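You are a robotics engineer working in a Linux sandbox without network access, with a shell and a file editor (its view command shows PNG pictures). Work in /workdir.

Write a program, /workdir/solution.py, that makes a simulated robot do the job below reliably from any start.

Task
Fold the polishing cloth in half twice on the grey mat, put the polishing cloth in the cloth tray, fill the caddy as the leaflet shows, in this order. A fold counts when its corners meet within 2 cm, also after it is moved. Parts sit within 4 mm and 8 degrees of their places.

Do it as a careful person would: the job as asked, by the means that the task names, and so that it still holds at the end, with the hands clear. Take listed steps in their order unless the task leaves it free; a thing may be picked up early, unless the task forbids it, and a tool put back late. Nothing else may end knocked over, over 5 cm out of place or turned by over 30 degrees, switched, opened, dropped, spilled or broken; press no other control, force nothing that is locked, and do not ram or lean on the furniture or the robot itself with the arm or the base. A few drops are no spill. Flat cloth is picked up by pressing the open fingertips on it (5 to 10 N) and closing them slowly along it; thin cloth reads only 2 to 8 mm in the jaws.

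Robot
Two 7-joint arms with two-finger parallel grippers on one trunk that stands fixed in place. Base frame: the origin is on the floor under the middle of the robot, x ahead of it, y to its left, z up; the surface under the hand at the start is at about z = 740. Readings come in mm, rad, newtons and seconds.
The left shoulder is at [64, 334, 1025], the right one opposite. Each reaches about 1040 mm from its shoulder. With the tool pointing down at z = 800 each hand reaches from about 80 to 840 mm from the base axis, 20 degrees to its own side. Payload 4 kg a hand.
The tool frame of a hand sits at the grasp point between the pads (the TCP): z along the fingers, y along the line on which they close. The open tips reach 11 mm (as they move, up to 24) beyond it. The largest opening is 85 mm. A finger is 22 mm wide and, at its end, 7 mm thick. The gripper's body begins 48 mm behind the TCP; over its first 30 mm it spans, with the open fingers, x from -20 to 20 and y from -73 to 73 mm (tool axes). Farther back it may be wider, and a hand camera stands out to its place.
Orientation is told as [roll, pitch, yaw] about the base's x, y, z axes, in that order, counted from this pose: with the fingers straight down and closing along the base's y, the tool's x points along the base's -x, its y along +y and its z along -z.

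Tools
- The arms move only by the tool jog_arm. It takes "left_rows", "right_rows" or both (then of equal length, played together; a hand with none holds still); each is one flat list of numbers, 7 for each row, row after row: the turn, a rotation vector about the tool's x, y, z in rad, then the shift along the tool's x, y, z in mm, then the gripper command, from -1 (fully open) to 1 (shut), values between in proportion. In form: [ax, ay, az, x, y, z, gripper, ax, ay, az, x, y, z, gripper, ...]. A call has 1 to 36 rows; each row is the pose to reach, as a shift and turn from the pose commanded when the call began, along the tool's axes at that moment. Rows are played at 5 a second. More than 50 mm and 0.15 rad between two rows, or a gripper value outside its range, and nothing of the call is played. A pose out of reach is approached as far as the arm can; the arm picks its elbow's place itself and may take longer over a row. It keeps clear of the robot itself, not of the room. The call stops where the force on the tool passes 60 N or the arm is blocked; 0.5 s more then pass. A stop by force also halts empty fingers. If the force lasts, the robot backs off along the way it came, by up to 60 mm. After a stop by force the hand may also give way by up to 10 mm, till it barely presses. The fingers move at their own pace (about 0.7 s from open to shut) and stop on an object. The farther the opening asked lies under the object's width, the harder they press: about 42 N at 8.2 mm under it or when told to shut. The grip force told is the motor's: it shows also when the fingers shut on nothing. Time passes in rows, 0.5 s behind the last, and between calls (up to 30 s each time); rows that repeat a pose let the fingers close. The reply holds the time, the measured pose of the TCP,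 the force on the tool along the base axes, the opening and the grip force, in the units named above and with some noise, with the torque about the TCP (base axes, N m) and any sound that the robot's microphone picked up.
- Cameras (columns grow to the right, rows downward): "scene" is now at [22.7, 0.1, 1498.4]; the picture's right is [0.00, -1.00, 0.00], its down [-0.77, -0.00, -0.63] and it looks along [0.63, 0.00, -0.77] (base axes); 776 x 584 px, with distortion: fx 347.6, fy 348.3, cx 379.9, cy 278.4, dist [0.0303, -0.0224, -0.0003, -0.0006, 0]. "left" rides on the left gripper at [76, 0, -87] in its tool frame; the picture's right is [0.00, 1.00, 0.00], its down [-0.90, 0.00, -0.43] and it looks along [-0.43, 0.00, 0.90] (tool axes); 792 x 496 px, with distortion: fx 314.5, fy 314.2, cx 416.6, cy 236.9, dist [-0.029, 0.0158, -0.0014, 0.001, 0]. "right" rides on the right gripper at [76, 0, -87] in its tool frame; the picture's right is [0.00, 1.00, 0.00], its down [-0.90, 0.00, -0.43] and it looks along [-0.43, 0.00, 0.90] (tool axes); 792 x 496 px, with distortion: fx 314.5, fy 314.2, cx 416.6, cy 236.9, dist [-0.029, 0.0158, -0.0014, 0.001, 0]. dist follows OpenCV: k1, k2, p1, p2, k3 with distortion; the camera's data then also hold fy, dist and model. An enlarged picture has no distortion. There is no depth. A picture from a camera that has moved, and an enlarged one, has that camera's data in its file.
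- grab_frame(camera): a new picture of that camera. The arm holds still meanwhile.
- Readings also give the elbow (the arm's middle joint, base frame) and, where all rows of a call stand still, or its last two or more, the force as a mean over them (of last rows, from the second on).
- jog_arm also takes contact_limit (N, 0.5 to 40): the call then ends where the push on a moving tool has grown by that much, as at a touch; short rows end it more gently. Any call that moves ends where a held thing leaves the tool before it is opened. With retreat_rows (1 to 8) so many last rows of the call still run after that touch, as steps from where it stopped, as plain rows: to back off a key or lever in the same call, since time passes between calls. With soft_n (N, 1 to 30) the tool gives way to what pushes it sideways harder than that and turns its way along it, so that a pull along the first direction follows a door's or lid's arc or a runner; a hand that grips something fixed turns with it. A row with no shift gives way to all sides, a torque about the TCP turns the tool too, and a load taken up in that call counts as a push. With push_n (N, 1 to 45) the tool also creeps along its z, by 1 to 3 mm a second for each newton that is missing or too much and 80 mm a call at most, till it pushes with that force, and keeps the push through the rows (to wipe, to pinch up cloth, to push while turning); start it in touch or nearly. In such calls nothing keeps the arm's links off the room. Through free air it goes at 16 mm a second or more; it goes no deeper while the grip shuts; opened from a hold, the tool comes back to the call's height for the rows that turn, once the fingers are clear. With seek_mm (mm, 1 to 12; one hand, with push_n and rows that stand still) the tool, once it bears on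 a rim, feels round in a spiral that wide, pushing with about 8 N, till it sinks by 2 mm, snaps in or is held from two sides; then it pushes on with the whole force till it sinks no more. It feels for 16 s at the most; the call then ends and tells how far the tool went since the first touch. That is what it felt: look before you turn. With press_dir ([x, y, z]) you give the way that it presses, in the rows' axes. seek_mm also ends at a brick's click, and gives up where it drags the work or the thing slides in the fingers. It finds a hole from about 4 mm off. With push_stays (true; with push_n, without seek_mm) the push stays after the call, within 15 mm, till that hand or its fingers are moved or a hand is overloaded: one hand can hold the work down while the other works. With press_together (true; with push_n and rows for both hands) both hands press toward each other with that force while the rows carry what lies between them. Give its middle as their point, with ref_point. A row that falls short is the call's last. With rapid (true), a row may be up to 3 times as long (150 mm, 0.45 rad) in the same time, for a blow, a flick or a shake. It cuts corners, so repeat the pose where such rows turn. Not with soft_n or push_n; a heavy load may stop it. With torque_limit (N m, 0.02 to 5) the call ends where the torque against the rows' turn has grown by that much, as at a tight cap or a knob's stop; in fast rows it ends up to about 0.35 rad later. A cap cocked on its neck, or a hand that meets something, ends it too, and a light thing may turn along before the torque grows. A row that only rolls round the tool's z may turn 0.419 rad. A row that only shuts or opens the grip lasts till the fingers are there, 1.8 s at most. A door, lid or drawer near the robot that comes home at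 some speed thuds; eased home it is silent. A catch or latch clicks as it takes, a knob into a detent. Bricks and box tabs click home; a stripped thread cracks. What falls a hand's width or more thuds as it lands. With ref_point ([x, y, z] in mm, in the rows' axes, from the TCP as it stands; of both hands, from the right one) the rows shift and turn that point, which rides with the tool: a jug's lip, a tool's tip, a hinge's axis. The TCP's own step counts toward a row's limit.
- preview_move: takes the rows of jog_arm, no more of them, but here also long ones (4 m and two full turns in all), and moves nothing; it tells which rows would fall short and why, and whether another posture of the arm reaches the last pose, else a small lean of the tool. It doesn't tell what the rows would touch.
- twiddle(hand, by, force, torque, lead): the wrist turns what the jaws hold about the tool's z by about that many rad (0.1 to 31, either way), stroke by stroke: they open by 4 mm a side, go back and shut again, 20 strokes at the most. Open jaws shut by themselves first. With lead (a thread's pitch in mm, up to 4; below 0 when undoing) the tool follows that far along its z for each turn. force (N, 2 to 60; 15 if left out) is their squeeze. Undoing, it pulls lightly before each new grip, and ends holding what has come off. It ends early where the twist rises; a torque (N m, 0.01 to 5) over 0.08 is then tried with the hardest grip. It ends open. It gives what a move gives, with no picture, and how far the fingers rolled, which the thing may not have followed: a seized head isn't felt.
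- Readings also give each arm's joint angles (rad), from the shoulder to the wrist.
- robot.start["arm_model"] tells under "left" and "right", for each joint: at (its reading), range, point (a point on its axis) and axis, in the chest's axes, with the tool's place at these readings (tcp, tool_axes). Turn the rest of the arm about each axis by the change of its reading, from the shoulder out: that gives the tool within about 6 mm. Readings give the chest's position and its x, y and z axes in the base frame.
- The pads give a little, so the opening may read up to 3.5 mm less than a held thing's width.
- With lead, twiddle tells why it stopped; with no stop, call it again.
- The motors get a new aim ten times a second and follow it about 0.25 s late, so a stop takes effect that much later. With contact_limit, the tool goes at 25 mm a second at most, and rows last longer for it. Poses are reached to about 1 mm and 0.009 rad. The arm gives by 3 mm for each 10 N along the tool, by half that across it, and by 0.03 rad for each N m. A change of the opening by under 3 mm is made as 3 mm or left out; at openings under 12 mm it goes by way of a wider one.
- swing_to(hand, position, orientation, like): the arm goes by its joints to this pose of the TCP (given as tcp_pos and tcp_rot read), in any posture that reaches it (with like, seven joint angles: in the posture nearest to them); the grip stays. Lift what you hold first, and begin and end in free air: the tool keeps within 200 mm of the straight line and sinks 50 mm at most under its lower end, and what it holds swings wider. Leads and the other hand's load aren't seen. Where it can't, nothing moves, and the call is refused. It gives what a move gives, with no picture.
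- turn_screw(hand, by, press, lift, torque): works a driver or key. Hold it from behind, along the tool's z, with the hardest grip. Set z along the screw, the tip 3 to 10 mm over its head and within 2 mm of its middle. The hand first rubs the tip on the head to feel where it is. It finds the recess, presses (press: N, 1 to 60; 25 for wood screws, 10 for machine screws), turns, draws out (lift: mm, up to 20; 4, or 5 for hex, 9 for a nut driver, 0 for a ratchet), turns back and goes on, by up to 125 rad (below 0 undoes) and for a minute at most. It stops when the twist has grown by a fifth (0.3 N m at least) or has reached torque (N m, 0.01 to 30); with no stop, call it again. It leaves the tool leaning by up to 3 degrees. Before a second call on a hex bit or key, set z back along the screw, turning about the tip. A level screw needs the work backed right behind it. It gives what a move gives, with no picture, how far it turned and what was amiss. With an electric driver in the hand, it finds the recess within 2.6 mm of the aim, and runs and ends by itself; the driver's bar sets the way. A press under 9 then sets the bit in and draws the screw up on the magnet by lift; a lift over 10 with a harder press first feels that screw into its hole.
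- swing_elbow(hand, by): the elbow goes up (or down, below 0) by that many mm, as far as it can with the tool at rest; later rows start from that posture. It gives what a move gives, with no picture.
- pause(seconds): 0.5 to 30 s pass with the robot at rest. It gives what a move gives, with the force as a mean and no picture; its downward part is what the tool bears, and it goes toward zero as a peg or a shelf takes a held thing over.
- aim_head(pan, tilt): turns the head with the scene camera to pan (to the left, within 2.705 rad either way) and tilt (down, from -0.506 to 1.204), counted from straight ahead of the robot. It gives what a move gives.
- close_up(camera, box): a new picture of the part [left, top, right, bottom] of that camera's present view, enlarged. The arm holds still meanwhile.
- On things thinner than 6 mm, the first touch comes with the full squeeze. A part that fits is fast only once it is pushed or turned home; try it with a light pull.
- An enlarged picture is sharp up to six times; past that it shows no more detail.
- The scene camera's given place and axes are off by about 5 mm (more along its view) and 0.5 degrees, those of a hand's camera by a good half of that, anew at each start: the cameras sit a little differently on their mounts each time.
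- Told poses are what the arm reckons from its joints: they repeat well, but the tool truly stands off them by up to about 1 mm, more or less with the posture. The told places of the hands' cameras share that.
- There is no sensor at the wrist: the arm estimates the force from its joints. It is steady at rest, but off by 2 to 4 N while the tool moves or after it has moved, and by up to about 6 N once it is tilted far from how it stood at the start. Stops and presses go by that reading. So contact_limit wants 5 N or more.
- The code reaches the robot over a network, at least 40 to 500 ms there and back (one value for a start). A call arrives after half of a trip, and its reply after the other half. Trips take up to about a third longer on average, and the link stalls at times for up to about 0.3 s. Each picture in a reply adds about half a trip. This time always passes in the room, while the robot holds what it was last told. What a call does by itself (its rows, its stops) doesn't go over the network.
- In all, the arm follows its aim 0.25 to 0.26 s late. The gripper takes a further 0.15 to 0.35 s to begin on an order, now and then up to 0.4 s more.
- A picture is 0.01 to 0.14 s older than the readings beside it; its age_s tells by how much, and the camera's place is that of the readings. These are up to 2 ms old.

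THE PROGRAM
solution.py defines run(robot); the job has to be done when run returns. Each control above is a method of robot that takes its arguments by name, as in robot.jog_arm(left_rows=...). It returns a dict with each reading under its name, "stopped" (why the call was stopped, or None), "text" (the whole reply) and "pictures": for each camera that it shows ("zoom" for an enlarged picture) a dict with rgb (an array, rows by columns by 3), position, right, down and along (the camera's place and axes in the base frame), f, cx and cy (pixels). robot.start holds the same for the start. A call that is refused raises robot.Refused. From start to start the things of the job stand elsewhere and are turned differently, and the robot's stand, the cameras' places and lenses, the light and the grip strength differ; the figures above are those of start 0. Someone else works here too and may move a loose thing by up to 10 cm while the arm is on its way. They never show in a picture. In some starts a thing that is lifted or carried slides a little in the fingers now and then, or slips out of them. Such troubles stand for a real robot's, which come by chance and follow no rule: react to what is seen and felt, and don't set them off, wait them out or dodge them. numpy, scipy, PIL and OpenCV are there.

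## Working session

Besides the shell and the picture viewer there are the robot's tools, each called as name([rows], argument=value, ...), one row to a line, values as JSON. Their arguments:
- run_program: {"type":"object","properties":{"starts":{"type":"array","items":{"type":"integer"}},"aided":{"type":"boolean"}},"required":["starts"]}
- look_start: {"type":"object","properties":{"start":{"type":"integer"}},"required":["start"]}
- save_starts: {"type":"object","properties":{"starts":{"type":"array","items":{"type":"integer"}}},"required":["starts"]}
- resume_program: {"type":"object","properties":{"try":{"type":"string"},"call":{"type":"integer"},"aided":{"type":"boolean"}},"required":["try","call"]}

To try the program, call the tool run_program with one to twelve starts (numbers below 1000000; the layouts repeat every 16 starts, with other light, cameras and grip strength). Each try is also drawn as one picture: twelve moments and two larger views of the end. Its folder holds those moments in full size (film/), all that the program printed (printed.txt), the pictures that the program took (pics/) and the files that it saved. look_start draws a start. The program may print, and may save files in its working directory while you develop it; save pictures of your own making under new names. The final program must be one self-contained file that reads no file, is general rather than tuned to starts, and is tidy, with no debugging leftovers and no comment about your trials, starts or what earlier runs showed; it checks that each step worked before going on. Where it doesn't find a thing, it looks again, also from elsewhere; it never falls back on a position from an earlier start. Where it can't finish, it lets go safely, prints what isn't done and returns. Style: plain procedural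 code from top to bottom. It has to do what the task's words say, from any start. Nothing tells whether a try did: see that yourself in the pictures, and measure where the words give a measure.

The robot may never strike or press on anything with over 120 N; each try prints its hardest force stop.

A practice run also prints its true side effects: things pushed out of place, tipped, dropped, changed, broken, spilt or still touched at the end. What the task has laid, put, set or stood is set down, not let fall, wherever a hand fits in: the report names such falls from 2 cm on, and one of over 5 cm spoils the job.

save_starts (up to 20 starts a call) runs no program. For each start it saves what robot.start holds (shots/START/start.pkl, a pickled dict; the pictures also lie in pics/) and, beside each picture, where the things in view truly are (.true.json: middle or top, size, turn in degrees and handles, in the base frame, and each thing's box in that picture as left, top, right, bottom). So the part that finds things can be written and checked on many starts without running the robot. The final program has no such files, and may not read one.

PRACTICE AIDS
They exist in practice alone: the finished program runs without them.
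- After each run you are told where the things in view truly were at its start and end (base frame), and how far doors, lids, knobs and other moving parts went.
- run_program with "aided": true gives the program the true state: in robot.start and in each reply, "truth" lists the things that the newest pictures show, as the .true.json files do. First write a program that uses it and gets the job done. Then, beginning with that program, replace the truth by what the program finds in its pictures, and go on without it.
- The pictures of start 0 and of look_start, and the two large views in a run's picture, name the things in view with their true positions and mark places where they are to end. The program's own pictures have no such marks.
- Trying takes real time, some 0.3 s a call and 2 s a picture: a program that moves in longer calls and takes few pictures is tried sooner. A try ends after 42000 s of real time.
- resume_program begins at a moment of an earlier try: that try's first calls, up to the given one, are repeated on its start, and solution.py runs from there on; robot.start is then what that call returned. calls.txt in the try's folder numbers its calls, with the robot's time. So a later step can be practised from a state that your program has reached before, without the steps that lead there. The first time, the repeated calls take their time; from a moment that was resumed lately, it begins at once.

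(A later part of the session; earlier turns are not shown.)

```bash
cd /workdir; cat dev/fake.py; sed -n 1,186p src/d_things.py | grep -n "^def " ; grep -E "^#(11[4-9]|12[0-9]|13[0-3]) " runs/017_start806/out.txt | cut -c1-200
```

```text
exec(open('/workdir/dev/dl.py').read())
import pickle,traceback
np.set_printoptions(precision=2,suppress=True,linewidth=200)
S=pickle.load(open('/workdir/shots/5/start.pkl','rb'))
FINE=('fold_again','take_near_side')
class Fake:
    class Refused(Exception): pass
    def __init__(s,F,E):
        s.t=0; s.seen=set(); s.calls=0; s.stats={}; s.g=dict.fromkeys(HANDS,85.); s.raised=0
        state.clear(); state.update(robot=s,arms=S['arm_model'],now={'chest position':S['chest position']},front=F,wall=E-675,parts={},seated=set(),tried=[],pinching=set(),held=None,tray=vec(F+215,E+115,740),origin=vec(np.clip(395,F+55,F+120),E-200,740),gap=dict(s.g))
        state['tray turn']=0.
        P={'left':vec(300,420,1000),'right':vec(215,-320,1000)}; s.q={h:posture(h,P[h],upright(X))[0] for h in HANDS}; s.aim={h:(P[h],upright(X)) for h in HANDS}
        for h in HANDS: s.ik(h,*s.aim[h],8)
        state['now']=s.reply(); state['aim']=dict(s.aim)
    def ik(s,h,p,R,n=3):
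        for _ in range(n):
            at,T,pts,ax=arm_at(h,s.q[h]); J=np.hstack([np.cross(ax,at-pts)/1000,ax]).T
            s.q[h]=s.q[h]+np.linalg.lstsq(J,np.append((p-at)/1000,turn_between(T,R)),rcond=.01)[0]
        return norm(arm_at(h,s.q[h])[0]-p)
    def reply(s):
        r={'chest position':S['chest position'],'stopped':None,'text':''}
        for h in HANDS:
            p,R=s.aim[h]; r.update({h+'_tcp_pos':p,h+'_tcp_rot':Rotation.from_matrix(R@TOOL_DOWN).as_euler('xyz'),h+'_joint angles':s.q[h],h+'_gripper_width':max(s.g[h],4),h+'_wrist_force':np.zeros(3),h+'_elbow':arm_at(h,s.q[h])[2][3]})
        return r
    def swing_elbow(s,hand,by):
        s.raised+=1; s.q[hand]=posture(hand,*s.aim[hand])[0]; s.ik(hand,*s.aim[hand],6); return s.reply()
    def jog_arm(s,**kw):
        who='<'.join([f.name+(str(f.lineno) if f.name in FINE else '') for f in traceback.extract_stack()[::-1] if f.name not in('jog_arm','move','carry','carry_abreast','pinch')][:2]).replace('<<module>','').replace('<<listcomp>','').replace('<<lambda>','')
        R_={h:np.reshape(kw[h+'_rows'],(-1,7)) for h in HANDS if h+'_rows' in kw}; A=dict(s.aim); n=len(next(iter(R_.values())))
        s.calls+=1
        if kw.get('contact_limit')==5: n=6
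        for i in range(n):
            st=s.stats.setdefault(who,dict(wall=999,lim=9,j4=9,j6=9,err=0,sep=999,dq=0,t=0)); st['t']+=.2; s.t+=.2; B={}
            for h in HANDS:
                if h in R_:
                    r=R_[h][i]; s.aim[h]=(A[h][0]+A[h][1]@r[3:6],A[h][1]@Rotation.from_rotvec(r[:3]).as_matrix()); s.g[h]=(1-r[6])*OPEN/2; q0=s.q[h].copy()
                    e=s.ik(h,*s.aim[h])
                    if e>1 or s.q[h][3]<0.12 or (JOINT_LIMIT-abs(s.q[h])).min()<0:
                        key=(who,h,s.calls)
                        if key not in s.seen: s.seen.add(key); print('   BAD',who,h,np.round(s.aim[h][0]-state['origin']),'z',s.aim[h][1][:,2],'x',s.aim[h][1][:,0],'q',s.q[h],'room',round(posture(h,*s.aim[h])[2],2),'e',round(e))
                        s.q[h]=posture(h,*s.aim[h])[0]; s.q[h][3]=max(s.q[h][3],.3)
                    st['err']=max(st['err'],e); st['dq']=max(st['dq'],abs(s.q[h]-q0).max())
                q=s.q[h]; pts=arm_at(h,q)[2]; st['lim']=min(st['lim'],(JOINT_LIMIT-abs(q)).min()); st['j4']=min(st['j4'],q[3]); st['j6']=min(st['j6'],q[5])
                o=hand_spheres(s.g[h]); o[:,:3]=s.aim[h][0]+o[:,:3]@s.aim[h][1].T
                B[h]=np.vstack([o,np.column_stack([np.linspace(pts[5],pts[3],6),np.full(6,48)])])
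                if h=='right': st['wall']=min(st['wall'],(B[h][:,1]-B[h][:,3]).min()-state['wall'])
            D=cdist(B['left'][:,:3],B['right'][:,:3])-B['left'][:,3:]-B['right'][:,3]; Wr=[15,16,17]+list(range(20,26))
            if D.min()<st['sep']: st['at']=(*np.unravel_index(D.argmin(),D.shape),i,n)
            st['sep']=min(st['sep'],D.min()); st['wr']=min(st.get('wr',999),D[np.ix_(Wr,Wr)].min())
        s.t+=.9; r=s.reply()
        if kw.get('contact_limit')==5: r['stopped']='x'
        return r
def poly(*c):
    c=[spot(*p) for p in c]; return np.vstack([np.linspace(a,b,int(norm(b-a)),endpoint=False) for a,b in zip(c,c[1:]+c[:1])])
def note(*a): pass
def snap(*a): pass
def find_tray_again(): pass
Q=[]
def cloth_outline(c,r): return Q.pop(0) if len(Q)>1 else Q[0]
def report(all_):
    for w in dict.fromkeys(w for a in all_ for w in a[1]):
        ex=lambda k:(max if k in('err','dq','t') else min)((a[1][w][k],a[0]) for a in all_ if w in a[1])
        if ex('wall')[0]<70 or ex('lim')[0]<.2 or ex('j6')[0]<.2 or ex('sep')[0]<60: print(w.ljust(22),' '.join(f"{k}={ex(k)[0]:.2f}@{ex(k)[1]}" for k in ('wall','lim','j6','wr','sep')),[int(x) for x in dict(all_)[ex('sep')[1]][w]['at']])
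if __name__=='__main__':
    all_=[]; look=lambda *a:0
    for F,E in ((253,135),(303,185),(353,185),(353,135),(353,85),(403,185),(403,135),(453,85)):
        f=Fake(F,E); state['origin'][1]=E-200; sq=poly((0,157),(300,157),(300,-157),(0,-157)); strip=poly((0,157),(164,157),(164,-157),(0,-157))
        d=F+55-state['origin'][0]
        Q[:]=[poly((45+d,-45),(60+d,20),(160+d,110),(270+d,-20),(230+d,-80)),poly((10,-100),(200,130),(200,-130)),poly((60,70),(200,130),(200,-130)),sq]
        spread(); t1=f.t; fold_once(); Q[:]=[strip]; smooth({h:(spot(0,157*SIDE[h]),unit(X-SIDE[h]*Y)) for h in HANDS},2); step_aside(*HANDS); t2=f.t
        for v in eval(sys.argv[1]): c,al,ba,de=fold_again(*v)
        smooth({'right':(c+10*X,Y)},4); smooth({'right':(c+132*X,Y)},4); step_aside('right')
        Q[:]=[poly((0,3),(164,3),(164,-157),(0,-157))]; t3=f.t; put_in_tray(); all_.append((f'{F}/{E}',f.stats)); print(F,E,f.raised,round(t1),round(t2),round(t3),round(f.t))
    report(all_)
5:def axes_along(axis):
11:def rings(profile):
16:def rounded(half_x, half_y, radius, z):
23:def matcher(view, colour, pieces, pixels, margin, area=np.inf, floor=0.0):
51:def part_matcher(view, name, pixels, scale, **limits):
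57:def lying(name, x, y, angle):
64:def on_mat(p, margin=0.0):
71:def over_caddy(p, margin):
76:def find_part(view, name):
107:def search(view, points, outward, z, depths, angles):
126:def caddy_edges():
135:def fit_caddy(view, middle, angle):
150:def find_caddy(view):
162:def find_tray(view):
175:def find_bounds(view, tray):
#114 [226 1395] jog_a sweep<pinch<fold_again |l [512.6,112.5,783.2] F[0,0,1] w58.1 e[325,215,1330] j0.86 
#115 [228 1407] jog_a sweep<pinch<fold_again |l [511.6,113.6,760.7] F[0,0,6] w58.3 e[336,209,1318] j0.85 
#116 [231 1439] jog_a sweep<pinch<fold_again |l [516.8,87.3,765.7] F[-2,4,10] w7.3 e[334,195,1314] j0.91 
#117 [232 1465] jog_a carry<fold_again<second |l [519.1,104.6,770.8] F[0,0,1] w5.9 e[404,500,1197] j0.86 
#118 [235 1500] jog_a sweep<pinch<fold_again |r [404.4,100.4,785.5] F[0,0,0] w58.1 e[244,-85,1313] j0.99 
#119 [237 1521] jog_a sweep<pinch<fold_again |r [404.6,100.9,762.2] F[-2,-2,7] w58.3 e[249,-75,1301] j0.98 
#120 [240 1553] jog_a sweep<pinch<fold_again |r [407.3,75.5,768.0] F[-2,3,8] w3.5 e[249,-90,1314] j0.90 
#121 [243 1600] jog_a carry<fold_again<second |l [535.5,-69.2,857.1] F[1,0,0] w5.3 e[349,236,1315] j1.12 |r [427.5,-101.9,856.7] F[-1,1,0] w3.5 e[272,-376,1386] j0.42 
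#122 [245 1628] swing carry<fold_again<second |r [427.4,-101.9,856.7] F[0,0,1] w3.5 e[251,-325,1400] j0.41 right hand out of reach,approached as far as the arm can: row 1
#123 [246 1652] jog_a carry<fold_again<second |l [539.8,-114.9,810.7] F[-1,0,0] w5.3 e[352,166,1280] j1.27 |r [432.1,-147.0,808.8] F[-1,-1,1] w3.3 e[311,-424,1349] j0.35 
#124 [248 1678] swing carry<fold_again<second |r [432.3,-146.9,808.8] F[0,-1,0] w3.3 e[304,-367,1365] j0.34 right hand out of reach,approached as far as the arm can: row 1
#125 [249 1698] jog_a carry<fold_again<second |l [541.6,-145.6,779.8] F[0,0,-1] w5.3 e[349,120,1247] j1.18 |r [436.1,-177.4,776.8] F[-1,1,0] w3.3 e[337,-429,1326] j0.35 
#126 [249 1701] close snap<fold_again<second scene
#127 [250 1722] swing fold_again<second<succeeds |r [435.9,-177.0,776.9] F[0,1,-1] w3.3 e[339,-390,1334] j0.35 right hand out of reach,approached as far as the arm can: row 1
#128 [252 1735] jog_a fold_again<second<succeeds |l [542.3,-145.4,782.8] F[-1,-1,-2] w26.0 e[348,121,1249] j1.19 |r [436.3,-177.1,779.8] F[0,1,-1] w26.4 e[337,-389,1336] j0.35 
#129 [252 1742] jog_a fold_again<second<succeeds |l [543.7,-159.5,783.2] F[0,-1,1] w26.0 e[348,111,1240] j1.16 |r [437.6,-191.0,780.6] F[0,1,0] w26.4 e[335,-395,1337] j0.35 
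#130 [253 1750] swing fold_again<second<succeeds |r [437.9,-191.0,780.8] F[0,1,0] w26.4 e[335,-395,1337] j0.36 right hand out of reach,approached as far as the arm can: row 1
#131 [255 1760] jog_a fold_again<second<succeeds |l [547.3,-179.2,797.8] F[0,0,0] w26.0 e[345,101,1234] j1.10 |r [441.6,-219.0,795.4] F[-2,1,-1] w26.4 e[320,-401,1348] j0.38 
#132 [256 1764] jog_a fold_again<second<succeeds |l [547.2,-146.7,846.3] F[0,-1,0] w26.0 e[335,130,1273] j1.06 |r [440.7,-219.2,842.7] F[-1,1,-1] w26.4 e[280,-383,1379] j0.40 
#133 [259 1772] jog_a step_aside<fold_again<second |l [414.5,285.8,929.7] F[-1,-1,-2] w29.9 e[168,326,1431] j0.56 |r [417.0,-315.4,930.9] F[1,0,-1] w30.4 e[166,-302,1431] j0.55 
```

```bash
cd /workdir; ls; wc -l src/*.py dev/*.py; cat src/a_core.py
```

```text
__pycache__
dev
pics
runs
shots
solution.py
src
start0
view
   236 src/a_core.py
   112 src/c_camera.py
   186 src/d_things.py
   118 src/e_paths.py
   318 src/f_parts.py
   363 src/g_cloth.py
   107 src/x_run.py
    50 src/z_dev.py
    13 dev/cam.py
     6 dev/crop.py
    19 dev/cz.py
     9 dev/cz2.py
    25 dev/dl.py
    33 dev/dmg.py
    20 dev/e1.py
    27 dev/e2.py
    62 dev/e3.py
    27 dev/e4.py
    99 dev/e5.py
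   107 dev/e6.py
    16 dev/e7.py
    48 dev/e8.py
     8 dev/ed.py
    74 dev/fake.py
    24 dev/g1.py
     6 dev/g2.py
    30 dev/h1.py
    92 dev/h2.py
    63 dev/h3.py
    16 dev/kin.py
    31 dev/logs.py
    23 dev/maps.py
    16 dev/montage.py
   179 dev/p1.py
    62 dev/p2.py
   105 dev/p3.py
   152 dev/p4.py
     8 dev/p5.py
    21 dev/q1.py
     7 dev/q10.py
     8 dev/q11.py
    23 dev/q12.py
    15 dev/q13.py
     6 dev/q14.py
     9 dev/q15.py
    14 dev/q2.py
    15 dev/q3.py
    18 dev/q4.py
    19 dev/q5.py
    20 dev/q6.py
    28 dev/q7.py
    22 dev/q8.py
    24 dev/q9.py
    16 dev/rows.py
    16 dev/showlog.py
    13 dev/truth.py
    15 dev/v1.py
   189 dev/xbase.py
    52 dev/xh.py
  3440 total
"""Fold the polishing cloth twice, lay it in the tray, then fill the cleaning caddy.

Lengths are in mm, angles in rad, places in the robot's base frame.
"""
import cv2
import numpy as np
from scipy.fft import irfft2, rfft2
from scipy.optimize import least_squares, minimize
from scipy.spatial.distance import cdist
from scipy.spatial.transform import Rotation

HANDS = ("left", "right")
SIDE = {"left": 1, "right": -1}
OTHER = {"left": "right", "right": "left"}
X, Y, Z = np.eye(3)
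TOOL_DOWN = np.diag([-1.0, 1.0, -1.0])
TABLE = 740.0
OPEN = 85.0

SHOULDER = {"left": np.array([60.0, 332.0, 1025.0]), "right": np.array([60.0, -332.0, 1025.0])}
UPPER_ARM, FOREARM, WRIST_TO_TCP = 421.0, 314.5, 309.5
JOINT_SIGN = {"left": np.array([-1, 1, 1, 1, 1, 1, 1]), "right": np.array([1, 1, -1, 1, -1, 1, -1])}
JOINT_LIMIT = np.array([3.054, 2.199, 3.054, 2.53, 3.054, 2.042, 3.054])

MAT = (690, 910)
TRAY = (230, 22)
LEAFLET = 420
CLOTH = 315
CADDY = (204, 58, 28)
COLOURS = {"teal": (187, 19, 0.17), "red": (9, 16, 0.55), "green": (135, 32, 0.2), "yellow": (48, 14, 0.38), "blue": (209, 13, 0.33)}
# In the leaflet's order. Shapes are rings (height, radius) from the foot up; a hole is (place along the caddy, diameter).
PARTS = {
    "cleaner bottle": {
        "colour": "teal", "width": 34, "squeeze": 28, "middle": 44, "grip": 72, "slope": 0, "label": True,
        "hole": (76, 35.6),
        "shape": [("colour", [(0, 17), (28, 17)]), ("unsure", [(28, 17), (68, 17)]), ("colour", [(68, 17), (76, 17), (82, 11)]),
                  ("white", [(82, 9.5), (97, 9.5), (112, 6.5)])]},
    "dust blower": {
        "colour": "red", "width": 50, "squeeze": 40, "middle": 57, "grip": 59, "slope": 0.2, "label": False,
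        "hole": (18, 29.6),
        "shape": [("black", [(0, 14), (26, 14)]),
                  ("colour", [(26, 14), (33, 20), (44, 24), (57, 25), (70, 24.5), (81, 21), (89, 13)]),
                  ("black", [(89, 9), (98, 4)]), ("black", [(98, 4), (128, 2)])]},
    "swab tube": {
        "colour": "green", "width": 24, "squeeze": 19, "middle": 42, "grip": 72, "slope": 0, "label": True,
        "hole": (-38, 24.6),
        "shape": [("colour", [(0, 11.5), (30, 11.5)]), ("white", [(30, 11.5), (61, 11.5)]), ("colour", [(61, 11.5), (68, 11.5)]),
                  ("colour", [(68, 12.5), (83, 12.5)])]},
    "lens brush": {
        "colour": "yellow", "width": 17, "squeeze": 9, "middle": 42, "grip": 64, "slope": 0, "label": False,
        "hole": (-84, 19),
        "shape": [("colour", [(0, 8.6), (84, 8.6)]), ("unsure", [(84, 6), (98, 6)]), ("black", [(98, 6), (115, 7.5), (125, 5)])]},
}
HOLE_DEPTH = 23

state = {}


class Failed(Exception):
    """A step did not work out."""


def need(condition, trouble):
    if not condition:
        raise Failed(trouble)


# ---------------------------------------------------------------- geometry

def vec(*values):
    return np.array(values, float)


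def norm(v):
    return float(np.linalg.norm(v))


def unit(v):
    return np.asarray(v, float) / (norm(v) + 1e-12)


def level(p, z=0.0):
    return vec(p[0], p[1], z)


def heading(angle):
    return vec(np.cos(angle), np.sin(angle), 0)


def bearing(v):
    return float(np.arctan2(v[1], v[0]))


def wrap(angle):
    return (angle + np.pi) % (2 * np.pi) - np.pi


def spin(axis, angle):
    return Rotation.from_rotvec(unit(axis) * angle).as_matrix()


def turn_between(first, second):
    return Rotation.from_matrix(second @ first.T).as_rotvec()


def upright(camera_side):
    """The tool straight down, with its camera on the given side."""
    x = unit(level(camera_side))
    return np.column_stack([x, np.cross(-Z, x), -Z])


def pointed(R, toward, angle):
    """The tool tipped so that its fingers point more toward a level direction."""
    return spin(np.cross(-Z, level(toward)), angle) @ R


def tip_length(gap):
    """How far the fingertips reach beyond the TCP at this opening."""
    return 24 - 57.15 + np.sqrt(57.15 ** 2 - (gap / 2 - 6.2) ** 2)


def tips_at(p, R, gap=0.0):
    """The waypoint that has the middle of the fingertips at p."""
    return p - tip_length(gap) * R[:, 2], R, gap


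# ---------------------------------------------------------------- arms

def pose(hand):
    now = state["now"]
    R = Rotation.from_euler("xyz", now[hand + "_tcp_rot"]).as_matrix() @ TOOL_DOWN
    return np.array(now[hand + "_tcp_pos"], float), R


def tips(hand):
    p, R = pose(hand)
    return p + tip_length(state["gap"][hand]) * R[:, 2]


def width(hand):
    return state["now"][hand + "_gripper_width"]


def joints(hand):
    return np.array(state["now"][hand + "_joint angles"])


def move(ways, step=40.0, hold=0, **options):
    """Play each hand's waypoints (place, rotation, opening; None keeps it) in straight lines.

    Returns whether the hands got there.
    """
    ways = {hand: way if isinstance(way, list) else [way] for hand, way in ways.items()}
    last = {hand: (*state["aim"][hand], state["gap"][hand]) for hand in ways}
    rows = {hand: [] for hand in ways}
    for goals in zip(*ways.values()):
        count, legs = 1, {}
        for hand, goal in zip(ways, goals):
            goal = (*goal, None, None)
            p, R, gap = (old if new is None else new for old, new in zip(last[hand], goal))
            turn = Rotation.from_matrix(last[hand][1].T @ R).as_rotvec()
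            count = max(count, int(np.ceil(max(norm(p - last[hand][0]) / step, norm(turn) / 0.145))))
            legs[hand] = (*last[hand][:2], p - last[hand][0], turn, gap)
            last[hand] = (p, R, gap)
        for hand, (p, R, shift, turn, gap) in legs.items():
            rows[hand] += [(p + shift * k, R @ Rotation.from_rotvec(turn * k).as_matrix(), gap)
                           for k in np.arange(1, count + 1) / count]
    rows = {hand: played + played[-1:] * hold for hand, played in rows.items()}
    while rows[hand]:
        count = safe_rows(rows.get("right", []))
        if count == 0:
            state["now"] = state["robot"].swing_elbow(hand="right", by=150)
            count = max(safe_rows(rows["right"]), 3)
        lists = {}
        for hand in ways:
            p0, R0 = state["aim"][hand]
            lists[hand + "_rows"] = [
                float(number) for p, R, gap in rows[hand][:count]
                for number in (*Rotation.from_matrix(R0.T @ R).as_rotvec(), *R0.T @ (p - p0), 1 - 2 * gap / OPEN)]
        state["now"] = now = state["robot"].jog_arm(**lists, **options)
        arrived = not now["stopped"] and "out of reach" not in now["text"]
        for hand in ways:
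            p, R, state["gap"][hand] = rows[hand][:count][-1]
            state["aim"][hand] = (p, R) if arrived and "push_n" not in options else pose(hand)
            del rows[hand][:count]
        if not arrived:
            return False
    return True


def arm_at(hand, angles):
    """The tool's place and rotation, the joints' places and their axes at these joint angles."""
    model, R, shift, points, axes = state["arms"][hand], np.eye(3), state["now"]["chest position"], [], []
    for at, point, axis, angle in zip(model["at"], model["point"], model["axis"], angles):
        points.append(R @ point + shift)
        axes.append(R @ axis)
        turn = spin(axes[-1], angle - at)
        R, shift = turn @ R, turn @ (shift - points[-1]) + points[-1]
    return R @ model["tcp"] + shift, R @ np.transpose(model["tool_axes"]), np.array(points), np.array(axes)


def safe_rows(rows):
    """How many of these rows the right arm can play, by the least joint motion, before its elbow nears the wall."""
    angles = joints("right")
    for count, (p, R, _) in enumerate(rows[:36]):
        for _ in range(3):
            at, turned, points, axes = arm_at("right", angles)
            slopes = np.hstack([np.cross(axes, at - points) / 1000, axes]).T
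            angles = angles + np.linalg.lstsq(slopes, np.append((p - at) / 1000, turn_between(turned, R)), rcond=0.01)[0]
        if points[3, 1] < min(state.get("wall", -490) + 92, posture("right", p, R)[1][1] - 20):
            return count
    return 36


def swing(hand, p, R):
    """Go by the joints to a pose in free air, ending with the elbow up."""
    rot = Rotation.from_matrix(R @ TOOL_DOWN).as_euler("xyz")
    state["now"] = now = state["robot"].swing_to(hand=hand, position=[float(v) for v in p], orientation=list(map(float, rot)),
                                                 like=[float(v) for v in posture(hand, p, R)[0]])
    state["aim"][hand] = pose(hand)
    need(not now["stopped"], f"the {hand} arm was stopped on its way")


def posture(hand, p, R):
    """Joint angles, elbow place and room to the arm's limits (rad) at a pose, with the elbow up."""
    wrist, shoulder = p - WRIST_TO_TCP * R[:, 2], SHOULDER[hand]
    span, line = norm(wrist - shoulder), unit(wrist - shoulder)
    hinge = unit(np.cross(Z, line))
    along = min((UPPER_ARM ** 2 - FOREARM ** 2 + span ** 2) / (2 * span), UPPER_ARM)
    upper = along * line + np.sqrt(UPPER_ARM ** 2 - along ** 2) * np.cross(line, hinge)
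    fore = unit(wrist - shoulder - upper)
    M = np.array([np.cross(hinge, fore), hinge, fore]) @ R @ np.diag([-1.0, -1.0, 1.0])
    angles = vec(bearing(line), np.arctan2(upper @ unit(level(line)), upper[2]), 0, np.arccos(np.clip(fore @ unit(upper), -1, 1)),
                 np.arctan2(M[1, 2], M[0, 2]), np.arccos(np.clip(M[2, 2], -1, 1)), np.arctan2(M[2, 1], -M[2, 0]))
    room = min(*(JOINT_LIMIT - np.abs(angles)), angles[3] - 0.1, angles[5] - 0.2)
    return angles * JOINT_SIGN[hand], shoulder + upper, room
```

```bash
cd /workdir; cat src/g_cloth.py
```

```text
# ---------------------------------------------------------------- room for the cloth

def spot(ahead, left, up=0.0):
    """A place counted from where the middle of the cloth's near edge is to lie."""
    return state["origin"] + vec(ahead, left, up)


def intrusion(spheres, depth, half_width):
    """How far these balls reach into a patch of the folding area."""
    ahead, left, _ = (spheres[:, :3] - state["origin"]).T
    return np.max(np.minimum(depth - ahead, left + half_width) + spheres[:, 3])


def in_the_way(name, foot, axis):
    return intrusion(part_spheres(name, foot, axis), 370, 255 if axis[2] > 0.9 else 180) > 0


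def find_tray_again():
    tray = find_tray(look("scene", state["tray"], 330))
    need(tray is not None, "the tray is not to be seen")
    state["tray"], state["tray turn"] = tray


def make_room():
    """Choose the folding area, to the right of the tray, and move out of it whatever is in the way."""
    for _ in range(7):
        survey()
        find_tray_again()
        edge = state["tray"][1] - TRAY[0] / 2 * (1 + abs(np.sin(state["tray turn"])))
        state["origin"] = vec(np.clip(395, state["front"] + 55, state["front"] + 120), min(edge - 200, state["wall"] + 530), TABLE)
        name = next((name for name, place in state["parts"].items() if in_the_way(name, *place)), None)
        middle, angle = state["caddy"]
        if name:
            standing = state["parts"][name][1][2] > 0.9 or name != "lens brush"
            goals = [place for p in free_spots(name, lambda p: p[1] < spot(0, -200)[1])
                     for place in ([(p, Z)] if standing else [lying(name, *p[:2], turn) for turn in (np.pi, -np.pi / 2)])]
            others = obstacles(name)
            _, goal = best_goal(name, [goal for goal in goals if not in_the_way(name, *goal) and distance(part_spheres(name, *goal), others) > 15
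                                       and on_mat(goal[0], 15) and on_mat(goal[0] + 125 * goal[1], 15)][:12])
            need(goal, f"there is no place to put the {name}")
            shift_part(name, *goal)
        elif intrusion(caddy_spheres(middle, angle), 150, 160) > 0:
            shifts = sorted((vec(x, -y, 0) for x in range(0, 160, 10) for y in range(0, 160, 10)), key=norm)
            if not shift_caddy([shift for shift in shifts if intrusion(caddy_spheres(middle + shift, angle), 162, 172) < 0]):
                return
        else:
            return


def return_caddy():
    """Carry the caddy back if it had to make way for the cloth."""
    for _ in range(3):
        if norm(state["caddy shift"]) > 20:
            survey()
            shift_caddy([-share * state["caddy shift"] for share in (1, 0.8, 0.6)])


# ---------------------------------------------------------------- seeing the cloth

def cloth_outline(centre, radius):
    """The outline of the cloth as the head sees it against the mat, with a point for each mm or so."""
    view = look("scene", centre, radius)
    cells = grid(state["front"] + np.arange(-2, 520), state["wall"] + np.arange(40, MAT[1] + 40), TABLE + 2)
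    yellow = np.pad(evidence(view, "yellow")[1:-1, 1:-1], 1, constant_values=-1)
    if "lens brush" in state["parts"]:
        foot, axis = state["parts"]["lens brush"]
        handle = project(view, foot + rings([(-4, 12), (90, 12)]) @ axes_along(axis).T)
        cv2.fillConvexPoly(yellow, cv2.convexHull(handle.astype(np.int32)), -1)
    mask = cv2.morphologyEx((sample(view, yellow, cells) > 0).astype(np.uint8), cv2.MORPH_CLOSE, np.ones((3, 3)))
    contours = [c for c in cv2.findContours(mask, cv2.RETR_EXTERNAL, cv2.CHAIN_APPROX_NONE)[0] if cv2.contourArea(c) > 3000]
    need(contours, "the cloth is not to be seen")
    columns, rows = max(contours, key=cv2.contourArea)[:, 0].T
    note('truth', true_corners() - state['origin'] if TRUTH else 0) #dbg
    return level(cells[0, 0], TABLE) + np.column_stack([rows, columns, 0 * rows])


def tip_toward(outline, way):
    """The cloth's farthest point that way, and the way into the cloth from there."""
    points = np.roll(outline, -np.argmax(outline @ way), axis=0)
    inward = unit(unit(points[35:70].mean(axis=0) - points[0]) + unit(points[-70:-35].mean(axis=0) - points[0]) - 0.3 * unit(way))
    return points[0], inward


def corner_toward(outline, way):
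    """Where the two edges at the farthest point that way would meet, and how much is missing of a square corner there."""
    points = np.roll(outline, -np.argmax(outline @ way), axis=0)[:, :2].astype(np.float32)
    lines = [cv2.fitLine(side, cv2.DIST_HUBER, 0, 0.01, 0.01)[:, 0] for side in (points[18:85], points[-85:-18])]
    normals = np.array([(line[1], -line[0]) for line in lines])
    corner = np.linalg.lstsq(normals, [normal @ line[2:] for normal, line in zip(normals, lines)], rcond=None)[0]
    return level(corner, TABLE), np.min(np.linalg.norm(points - corner, axis=1)) + 25 * abs(normals[0] @ normals[1])


def near_edge(outline):
    """The cloth's near corners by hand, the ways along that edge (leftward) and off it, and the worst flaw in mm."""
    found = {hand: corner_toward(outline, SIDE[hand] * Y - X) for hand in HANDS}
    corners = {hand: found[hand][0] for hand in HANDS}
    along = unit(corners["left"] - corners["right"])
    flaws = [flaw for _, flaw in found.values()] + [abs(norm(corners["left"] - corners["right"]) - CLOTH) / 2]
    note('edge', *[c - state['origin'] for c in corners.values()], np.array(flaws)) #dbg
    return corners, along, np.cross(along, Z), max(flaws)


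# ---------------------------------------------------------------- handling the cloth

def slant(hand, inward, forward=0.0):
    """The tool closing along x, with its camera outward and its fingers pointing inward and forward."""
    return pointed(pointed(upright(SIDE[hand] * Y), -SIDE[hand] * Y, inward), X, forward)


def closing_along(hand, way):
    """The tool straight down and closing that way, with its camera much as it is, else away from the robot."""
    side, camera = np.cross(Z, way), state["aim"][hand][1][:, 0]
    return upright(side * np.sign(side @ (camera if camera[0] < -0.9 else X + 0.3 * SIDE[hand] * Y)))


def within_reach(hand, places):
    return np.linalg.norm((places - SHOULDER[hand])[..., :2], axis=-1) < 700


def step_aside(*hands):
    """Take the hands up and out to their own sides; a camera that faces the robot comes round by the inside."""
    ways = {}
    for hand in hands:
        p, R = state["aim"][hand]
        aside = spot(20, SIDE[hand] * 300, 190)
        ways[hand] = [(level(p, max(p[2], 830)),), (aside, upright(-SIDE[hand] * Y if R[0, 0] < -0.7 else X), 30), (aside, upright(X))]
    need(move(ways, step=48), "a hand was stopped on its way")


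def sweep(grips, layers, tilt, ridge):
    """Pin the cloth with one finger and sweep its edge against that finger with the other, which is tilted down a little."""
    press = 2 + 0.8 * (layers > 1)
    above, down, shut = {}, {}, {}
    for hand, (edge, inward, bite) in grips.items():
        R, gap = closing_along(hand, inward), 46 if ridge else bite + 10 + 2 * layers
        stretch = level(edge + bite * inward - SHOULDER[hand])
        lean = np.clip((norm(stretch) - 705) / 250, 0.15 * (OTHER[hand] in state["pinching"] and R[0, 0] > 0.95), 0.2)
        R = pointed(pointed(R, inward, tilt), R[:, 0], lean * np.sign(stretch @ R[:, 0]))

        def at(opening, height=0):
            reach = bite - (gap if ridge else opening) / 2
            return tips_at(level(edge + reach * inward, TABLE + height - press + 10 * lean + (opening / 2 + 7) * tilt), R, opening)
        above[hand], down[hand] = [at(gap, 100)] * bool(norm(tips(hand) - edge) > 60) + [at(gap, 26)], at(gap)
        shut[hand] = [at(opening) for opening in np.linspace(gap, 0, 7)[1:]]
    need(move(above, step=48), "a hand was stopped on its way to the cloth")
    move(down, step=6, hold=1, contact_limit=22)
    need(all(tips(hand)[2] < TABLE + 14 for hand in grips), "a finger met something on its way to the cloth")
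    note('F', *[state['now'][hand + '_wrist_force'][2] for hand in grips]) #dbg
    move(shut, hold=2)
    note('W', layers, *[width(hand) for hand in grips]) #dbg
    state["pinching"] |= set(grips)


def pinch(grips, layers=1, ridge=False):
    """Take hold of the cloth; a grip is a point of its edge, the way into it and how far in to pin it.

    A hand that shuts on nothing tries again with more tilt. Returns whether all hold.
    """
    tilt = 0 if ridge else 0.012 if layers == 1 else 0.02 * layers
    for more in (0, 0.02, 0.035):
        sweep(grips, layers, tilt + more, ridge)
        grips = {hand: (edge, inward, bite + 3) for hand, (edge, inward, bite) in grips.items() if width(hand) < 0.9}
        if not grips:
            return True
        move({hand: (state["aim"][hand][0] + 20 * Z,) for hand in grips})
    return False


def release(*hands):
    """Open the fingers a little and draw them up without dragging the cloth."""
    move({hand: (state["aim"][hand][0] + 3 * Z, None, 24) for hand in hands}, hold=1)
    ways = {}
    for hand in hands:
        p, R = state["aim"][hand]
        ways[hand] = [(p + 25 * Z - 8 * level(R[:, 2]), None, 36), (p + 70 * Z - 20 * level(R[:, 2]),)]
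    state["pinching"] -= set(hands)
    move(ways, step=20)


def carry(ways, **options):
    """Move the fingertips that pinch the cloth through these places and rotations."""
    arrived = move({hand: [tips_at(p, R) for p, R in way] for hand, way in ways.items()}, **options)
    need(all(width(hand) > 0.7 for hand in ways), "the cloth slipped")
    need(arrived or "contact_limit" in options, "a hand was stopped as it carried the cloth")


def carry_abreast(span, way, **options):
    """Carry the cloth with the hands side by side; the way is a list of (ahead, up, slant)."""
    carry({hand: [(spot(ahead, SIDE[hand] * span / 2, up), slant(hand, inward, inward / 5 + max(spot(ahead, 0)[0] - 680, 0) / 400))
                  for ahead, up, inward in way] for hand in HANDS}, **options)


def lay_out():
    """Lay the hanging cloth down away from the robot, so that its lowest part is nearest, and look at it."""
    span = norm(tips("left") - tips("right"))
    carry_abreast(span, [(-20, 298, 0.6), (85, 205, 0.6), (225, 80, 0.3), (262, 52, 0.3)], step=30)
    return cloth_outline(spot(110, 0), 230)


def take_near_side(inset=48):
    """Pinch the cloth as it lies: its nearest tip with the right hand, its edge near the leftmost tip with the left."""
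    step_aside(*HANDS)
    outline = cloth_outline(spot(150, 40), 400)
    near, inward = tip_toward(outline, -X - 0.5 * Y)
    left = tip_toward(outline, Y)[0]
    along = unit(left - near)
    back = np.cross(along, Z)
    side = outline[np.abs((left - outline) @ along - inset) < 2]
    need(pinch({"right": (near, inward, 33)}), "the fingers can't get hold of the cloth")
    carry({"right": [(tips("right") + 8 * Z, pointed(state["aim"]["right"][1], Y - 0.5 * X, 0.3))]})
    need(pinch({"left": (side[np.argmin(side @ back)], back, 38)}), "the fingers can't get hold of the cloth")


def take_tip(hand, outline, top_only):
    """Pinch the cloth's nearest tip, or only the upper layer a little way in from it."""
    tip, inward = tip_toward(outline, -X)
    note('tip', hand, tip - state['origin'], inward, top_only) #dbg
    need(pinch({hand: (tip, inward, 70 if top_only else 33)}, ridge=top_only), "the fingers can't get hold of the cloth")


def hang_taut():
    """Lift the cloth by both grips and draw them apart till it is taut. Returns their distance."""
    span = min(norm(tips("left") - tips("right")), 380)
    carry_abreast(span, [(110, 150, 0.3), (90, 340, 0.6), (-20, 365, 0.6)], hold=1)
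    carry_abreast(min(span + 120, 410), [(-20, 365, 0.6)], step=2.2, contact_limit=5)
    note('taut', span, norm(tips("left") - tips("right")), state['now']['left_wrist_force'], state['now']['right_wrist_force']) #dbg
    span = norm(tips("left") - tips("right")) - 5
    carry_abreast(span, [(-20, 365, 0.6)], hold=2)
    return span


def spread(inset=48, rounds=6):
    """Lay the cloth out flat, whatever state it is in.

    Whichever way a cloth hangs, its lowest point is a corner. So each hand in turn takes the lowest point,
    till they hold one edge.
    """
    take_near_side(inset)
    hand = "right"
    for _ in range(rounds):
        span = hang_taut()
        outline = lay_out()
        corners, along, _, flaw = near_edge(outline)
        spread_out = span < 310 and along[1] > 0.9 and flaw < 30 and norm(corners["left"] - corners["right"]) > 265
        if spread_out:
            carry_abreast(span, [(235, 36, 0.3)])
            release(*HANDS)
            return
        tip, inward = tip_toward(outline, -X)
        ahead, left, _ = tip - state["origin"]
        if -SIDE[hand] * left > min(120, 150 - 1.2 * ahead) or not within_reach(hand, tip + 55 * inward):
            hand = OTHER[hand]
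        carry_abreast(span, [(240, 48, 0.6)])
        release(hand)
        take_tip(hand, outline, span > 335)
        hand = OTHER[hand]
    raise Failed("the cloth won't lie flat")


def fold_once(overshoot=4, wider=6, tilt=0.25):
    """Take the near corners, lay the cloth out again from them and bring them back onto the other two."""
    bite = 32
    inset = bite / np.sqrt(2)
    for _ in range(4):
        step_aside(*HANDS)
        outline = cloth_outline(spot(110, 0), 230)
        corners, along, back, flaw = near_edge(outline)
        need(flaw < 40, "the cloth doesn't lie flat")
        grips = {hand: (outline[np.argmin(np.linalg.norm(outline - corners[hand], axis=1))], unit(back - SIDE[hand] * along), bite)
                 for hand in HANDS}
        if not pinch(grips):
            release(*HANDS)
            continue
        span = min(norm(tips("left") - tips("right")), CLOTH - 2 * inset) + 6
        carry_abreast(span - 10, [(85, 90, 0.3), (105, 260, 0.6), (55, 335, 0.6)])
        carry_abreast(span, [(-20, 335, 0.6)], hold=5)
        corners, along, back, new_flaw = near_edge(lay_out())
        if max(flaw, new_flaw) < 14:
            break
        carry_abreast(span, [(235, 36, 0.3)])
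        release(*HANDS)
    else:
        raise Failed("the cloth's corners won't lie flat")
    middle, ways = (corners["left"] + corners["right"]) / 2, {}
    for hand in HANDS:
        inward = unit(back - SIDE[hand] * along)
        R0 = state["aim"][hand][1]
        turn = turn_between(R0, pointed(closing_along(hand, inward), 0.1 * back - SIDE[hand] * along, tilt))
        ways[hand] = [(middle + ahead * back + SIDE[hand] * (span / 2 + share * wider) * along + up * Z, Rotation.from_rotvec(turn * share).as_matrix() @ R0)
                      for ahead, up, share in ((240, 78, 0), (190, 105, 0.1), (140, 110, 0.3), (75, 80, 0.6), (inset + 10 - overshoot, 35, 0.9), (inset - 4 - overshoot, 10, 1))]
    carry(ways, step=30, hold=1)
    release(*HANDS)
    step_aside(*HANDS)
    return corners


def smooth(strokes, layers):
    """Run the shut fingertips low over the top layer to its rim and press the rim flat; a stroke is a place on the rim and the way in."""
    def way(*stops):
        return {hand: [tips_at(level(place + inside * inward, TABLE + 2 * layers + up), closing_along(hand, inward)) for inside, up in stops]
                for hand, (place, inward) in strokes.items()}

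    need(move(way((62, 70), (62, 4)), step=48), "a hand was stopped on its way to the cloth")
    move(way((7, 4), (7, -3.5)), step=12, hold=2)
    note('F', *[state['now'][hand + '_wrist_force'][2] for hand in strokes]) #dbg
    move(way((7, 15), (7, 70)))


def fold_again(near=40, far=16, tilt=0.6, bite=44, wipe=True, overshoot=3):
    """Take the left end of the doubled cloth with both hands and turn it over onto the right end, like a page."""
    outline = cloth_outline(spot(80, 0), 200)
    corners, along, back, _ = near_edge(outline)

    def rim(end, ahead):
        points = outline[np.abs((outline - corners[end]) @ back - ahead) < 6]
        return corners[end] + ahead * back + SIDE[end] * np.max(SIDE[end] * (points - corners[end]) @ along) * along

    depth = np.max(((outline - corners["left"]) @ back)[(corners["left"] - outline) @ along < 60]) - 7
    note('depth', depth) #dbg
    need(130 < depth < 180, "the first fold is not in half")
    places = {"left": depth - far, "right": near} if far else {"right": near}
    for hand, ahead in places.items():
        need(pinch({hand: (rim("left", ahead), -along, bite)}, layers=2), "the fingers missed the cloth")
        if hand == "left":
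            carry({hand: [(tips(hand) + 14 * Z, pointed(pointed(upright(back), -back, 0.2), -along, 0.85))]})
    ends = {hand: rim("right", ahead - 2) + (bite - 2 - overshoot) * along for hand, ahead in places.items()}
    short = (norm(level(ends.get("left", spot(0, 0)) - SHOULDER["left"])) - 690) / 290
    lasts = {"left": pointed(pointed(upright(back), back, np.clip(short / 2, -0.15, 0.2)), -along, max(short + 0.1, 0.85 - tilt)),
             "right": pointed(pointed(upright(back), back, (0.15 + np.clip(short / 2, 0, 0.15)) * bool(far)), along, tilt)}
    ways = {}
    for hand, end in ends.items():
        start, last = level(tips(hand), TABLE), lasts[hand]
        first = state["aim"][hand][1]
        ways[hand] = [(start + share * (end - start) + up * Z, Rotation.from_rotvec(turn_between(first, last) * share).as_matrix() @ first)
                      for share, up in ((0.1, 42), (0.3, 95), (0.5, 117), (0.7, 95), (0.88, 48), (1, 17))]
    carry(ways, step=30, hold=1)
    snap('laid2', spot(80, -80), 150) #dbg
    move({hand: (state["aim"][hand][0] + 3 * Z, None, 26) for hand in places}, hold=1)
    state["pinching"].clear()
    away = {hand: -42 * along + 3 * Z if wipe else -35 * state["aim"][hand][1][:, 2] - 10 * along for hand in places}
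    move({hand: [(state["aim"][hand][0] + away[hand],), (state["aim"][hand][0] + away[hand] + 60 * Z + 40 * Y * (hand == "left"),)] for hand in places}, step=15)
    step_aside(*HANDS)
    return corners["right"], along, back, depth


def put_in_tray(lift=70, bite=45):
    """Take the folded cloth by its last crease and draw it into the tray."""
    find_tray_again()
    outline = cloth_outline(spot(80, -70), 150)
    far, near = (corner_toward(outline, Y + side * X)[0] for side in (1, -1))
    inward = np.cross(unit(far - near), Z)
    crease = (far + near) / 2 - 5 * X
    crease = outline[np.argmin(np.linalg.norm(outline - crease, axis=1))]
    need(pinch({"left": (crease, inward, bite)}, layers=3), "the fingers missed the folded cloth")
    left = heading(state["tray turn"] + np.pi / 2)
    R, end = pointed(closing_along("left", left), -left, 0.5), state["tray"] + (86 - bite) * left
    way = [tips("left") + vec(20, 10, 30), end - 190 * left + lift * Z, end - 60 * left + lift * Z, end + 20 * Z]
    carry({"left": [(p, R) for p in way]}, step=25, hold=1)
    release("left")
    move({"left": (spot(-20, 480, 200), upright(X))})
    cloth_outline(state["tray"], 150)
```

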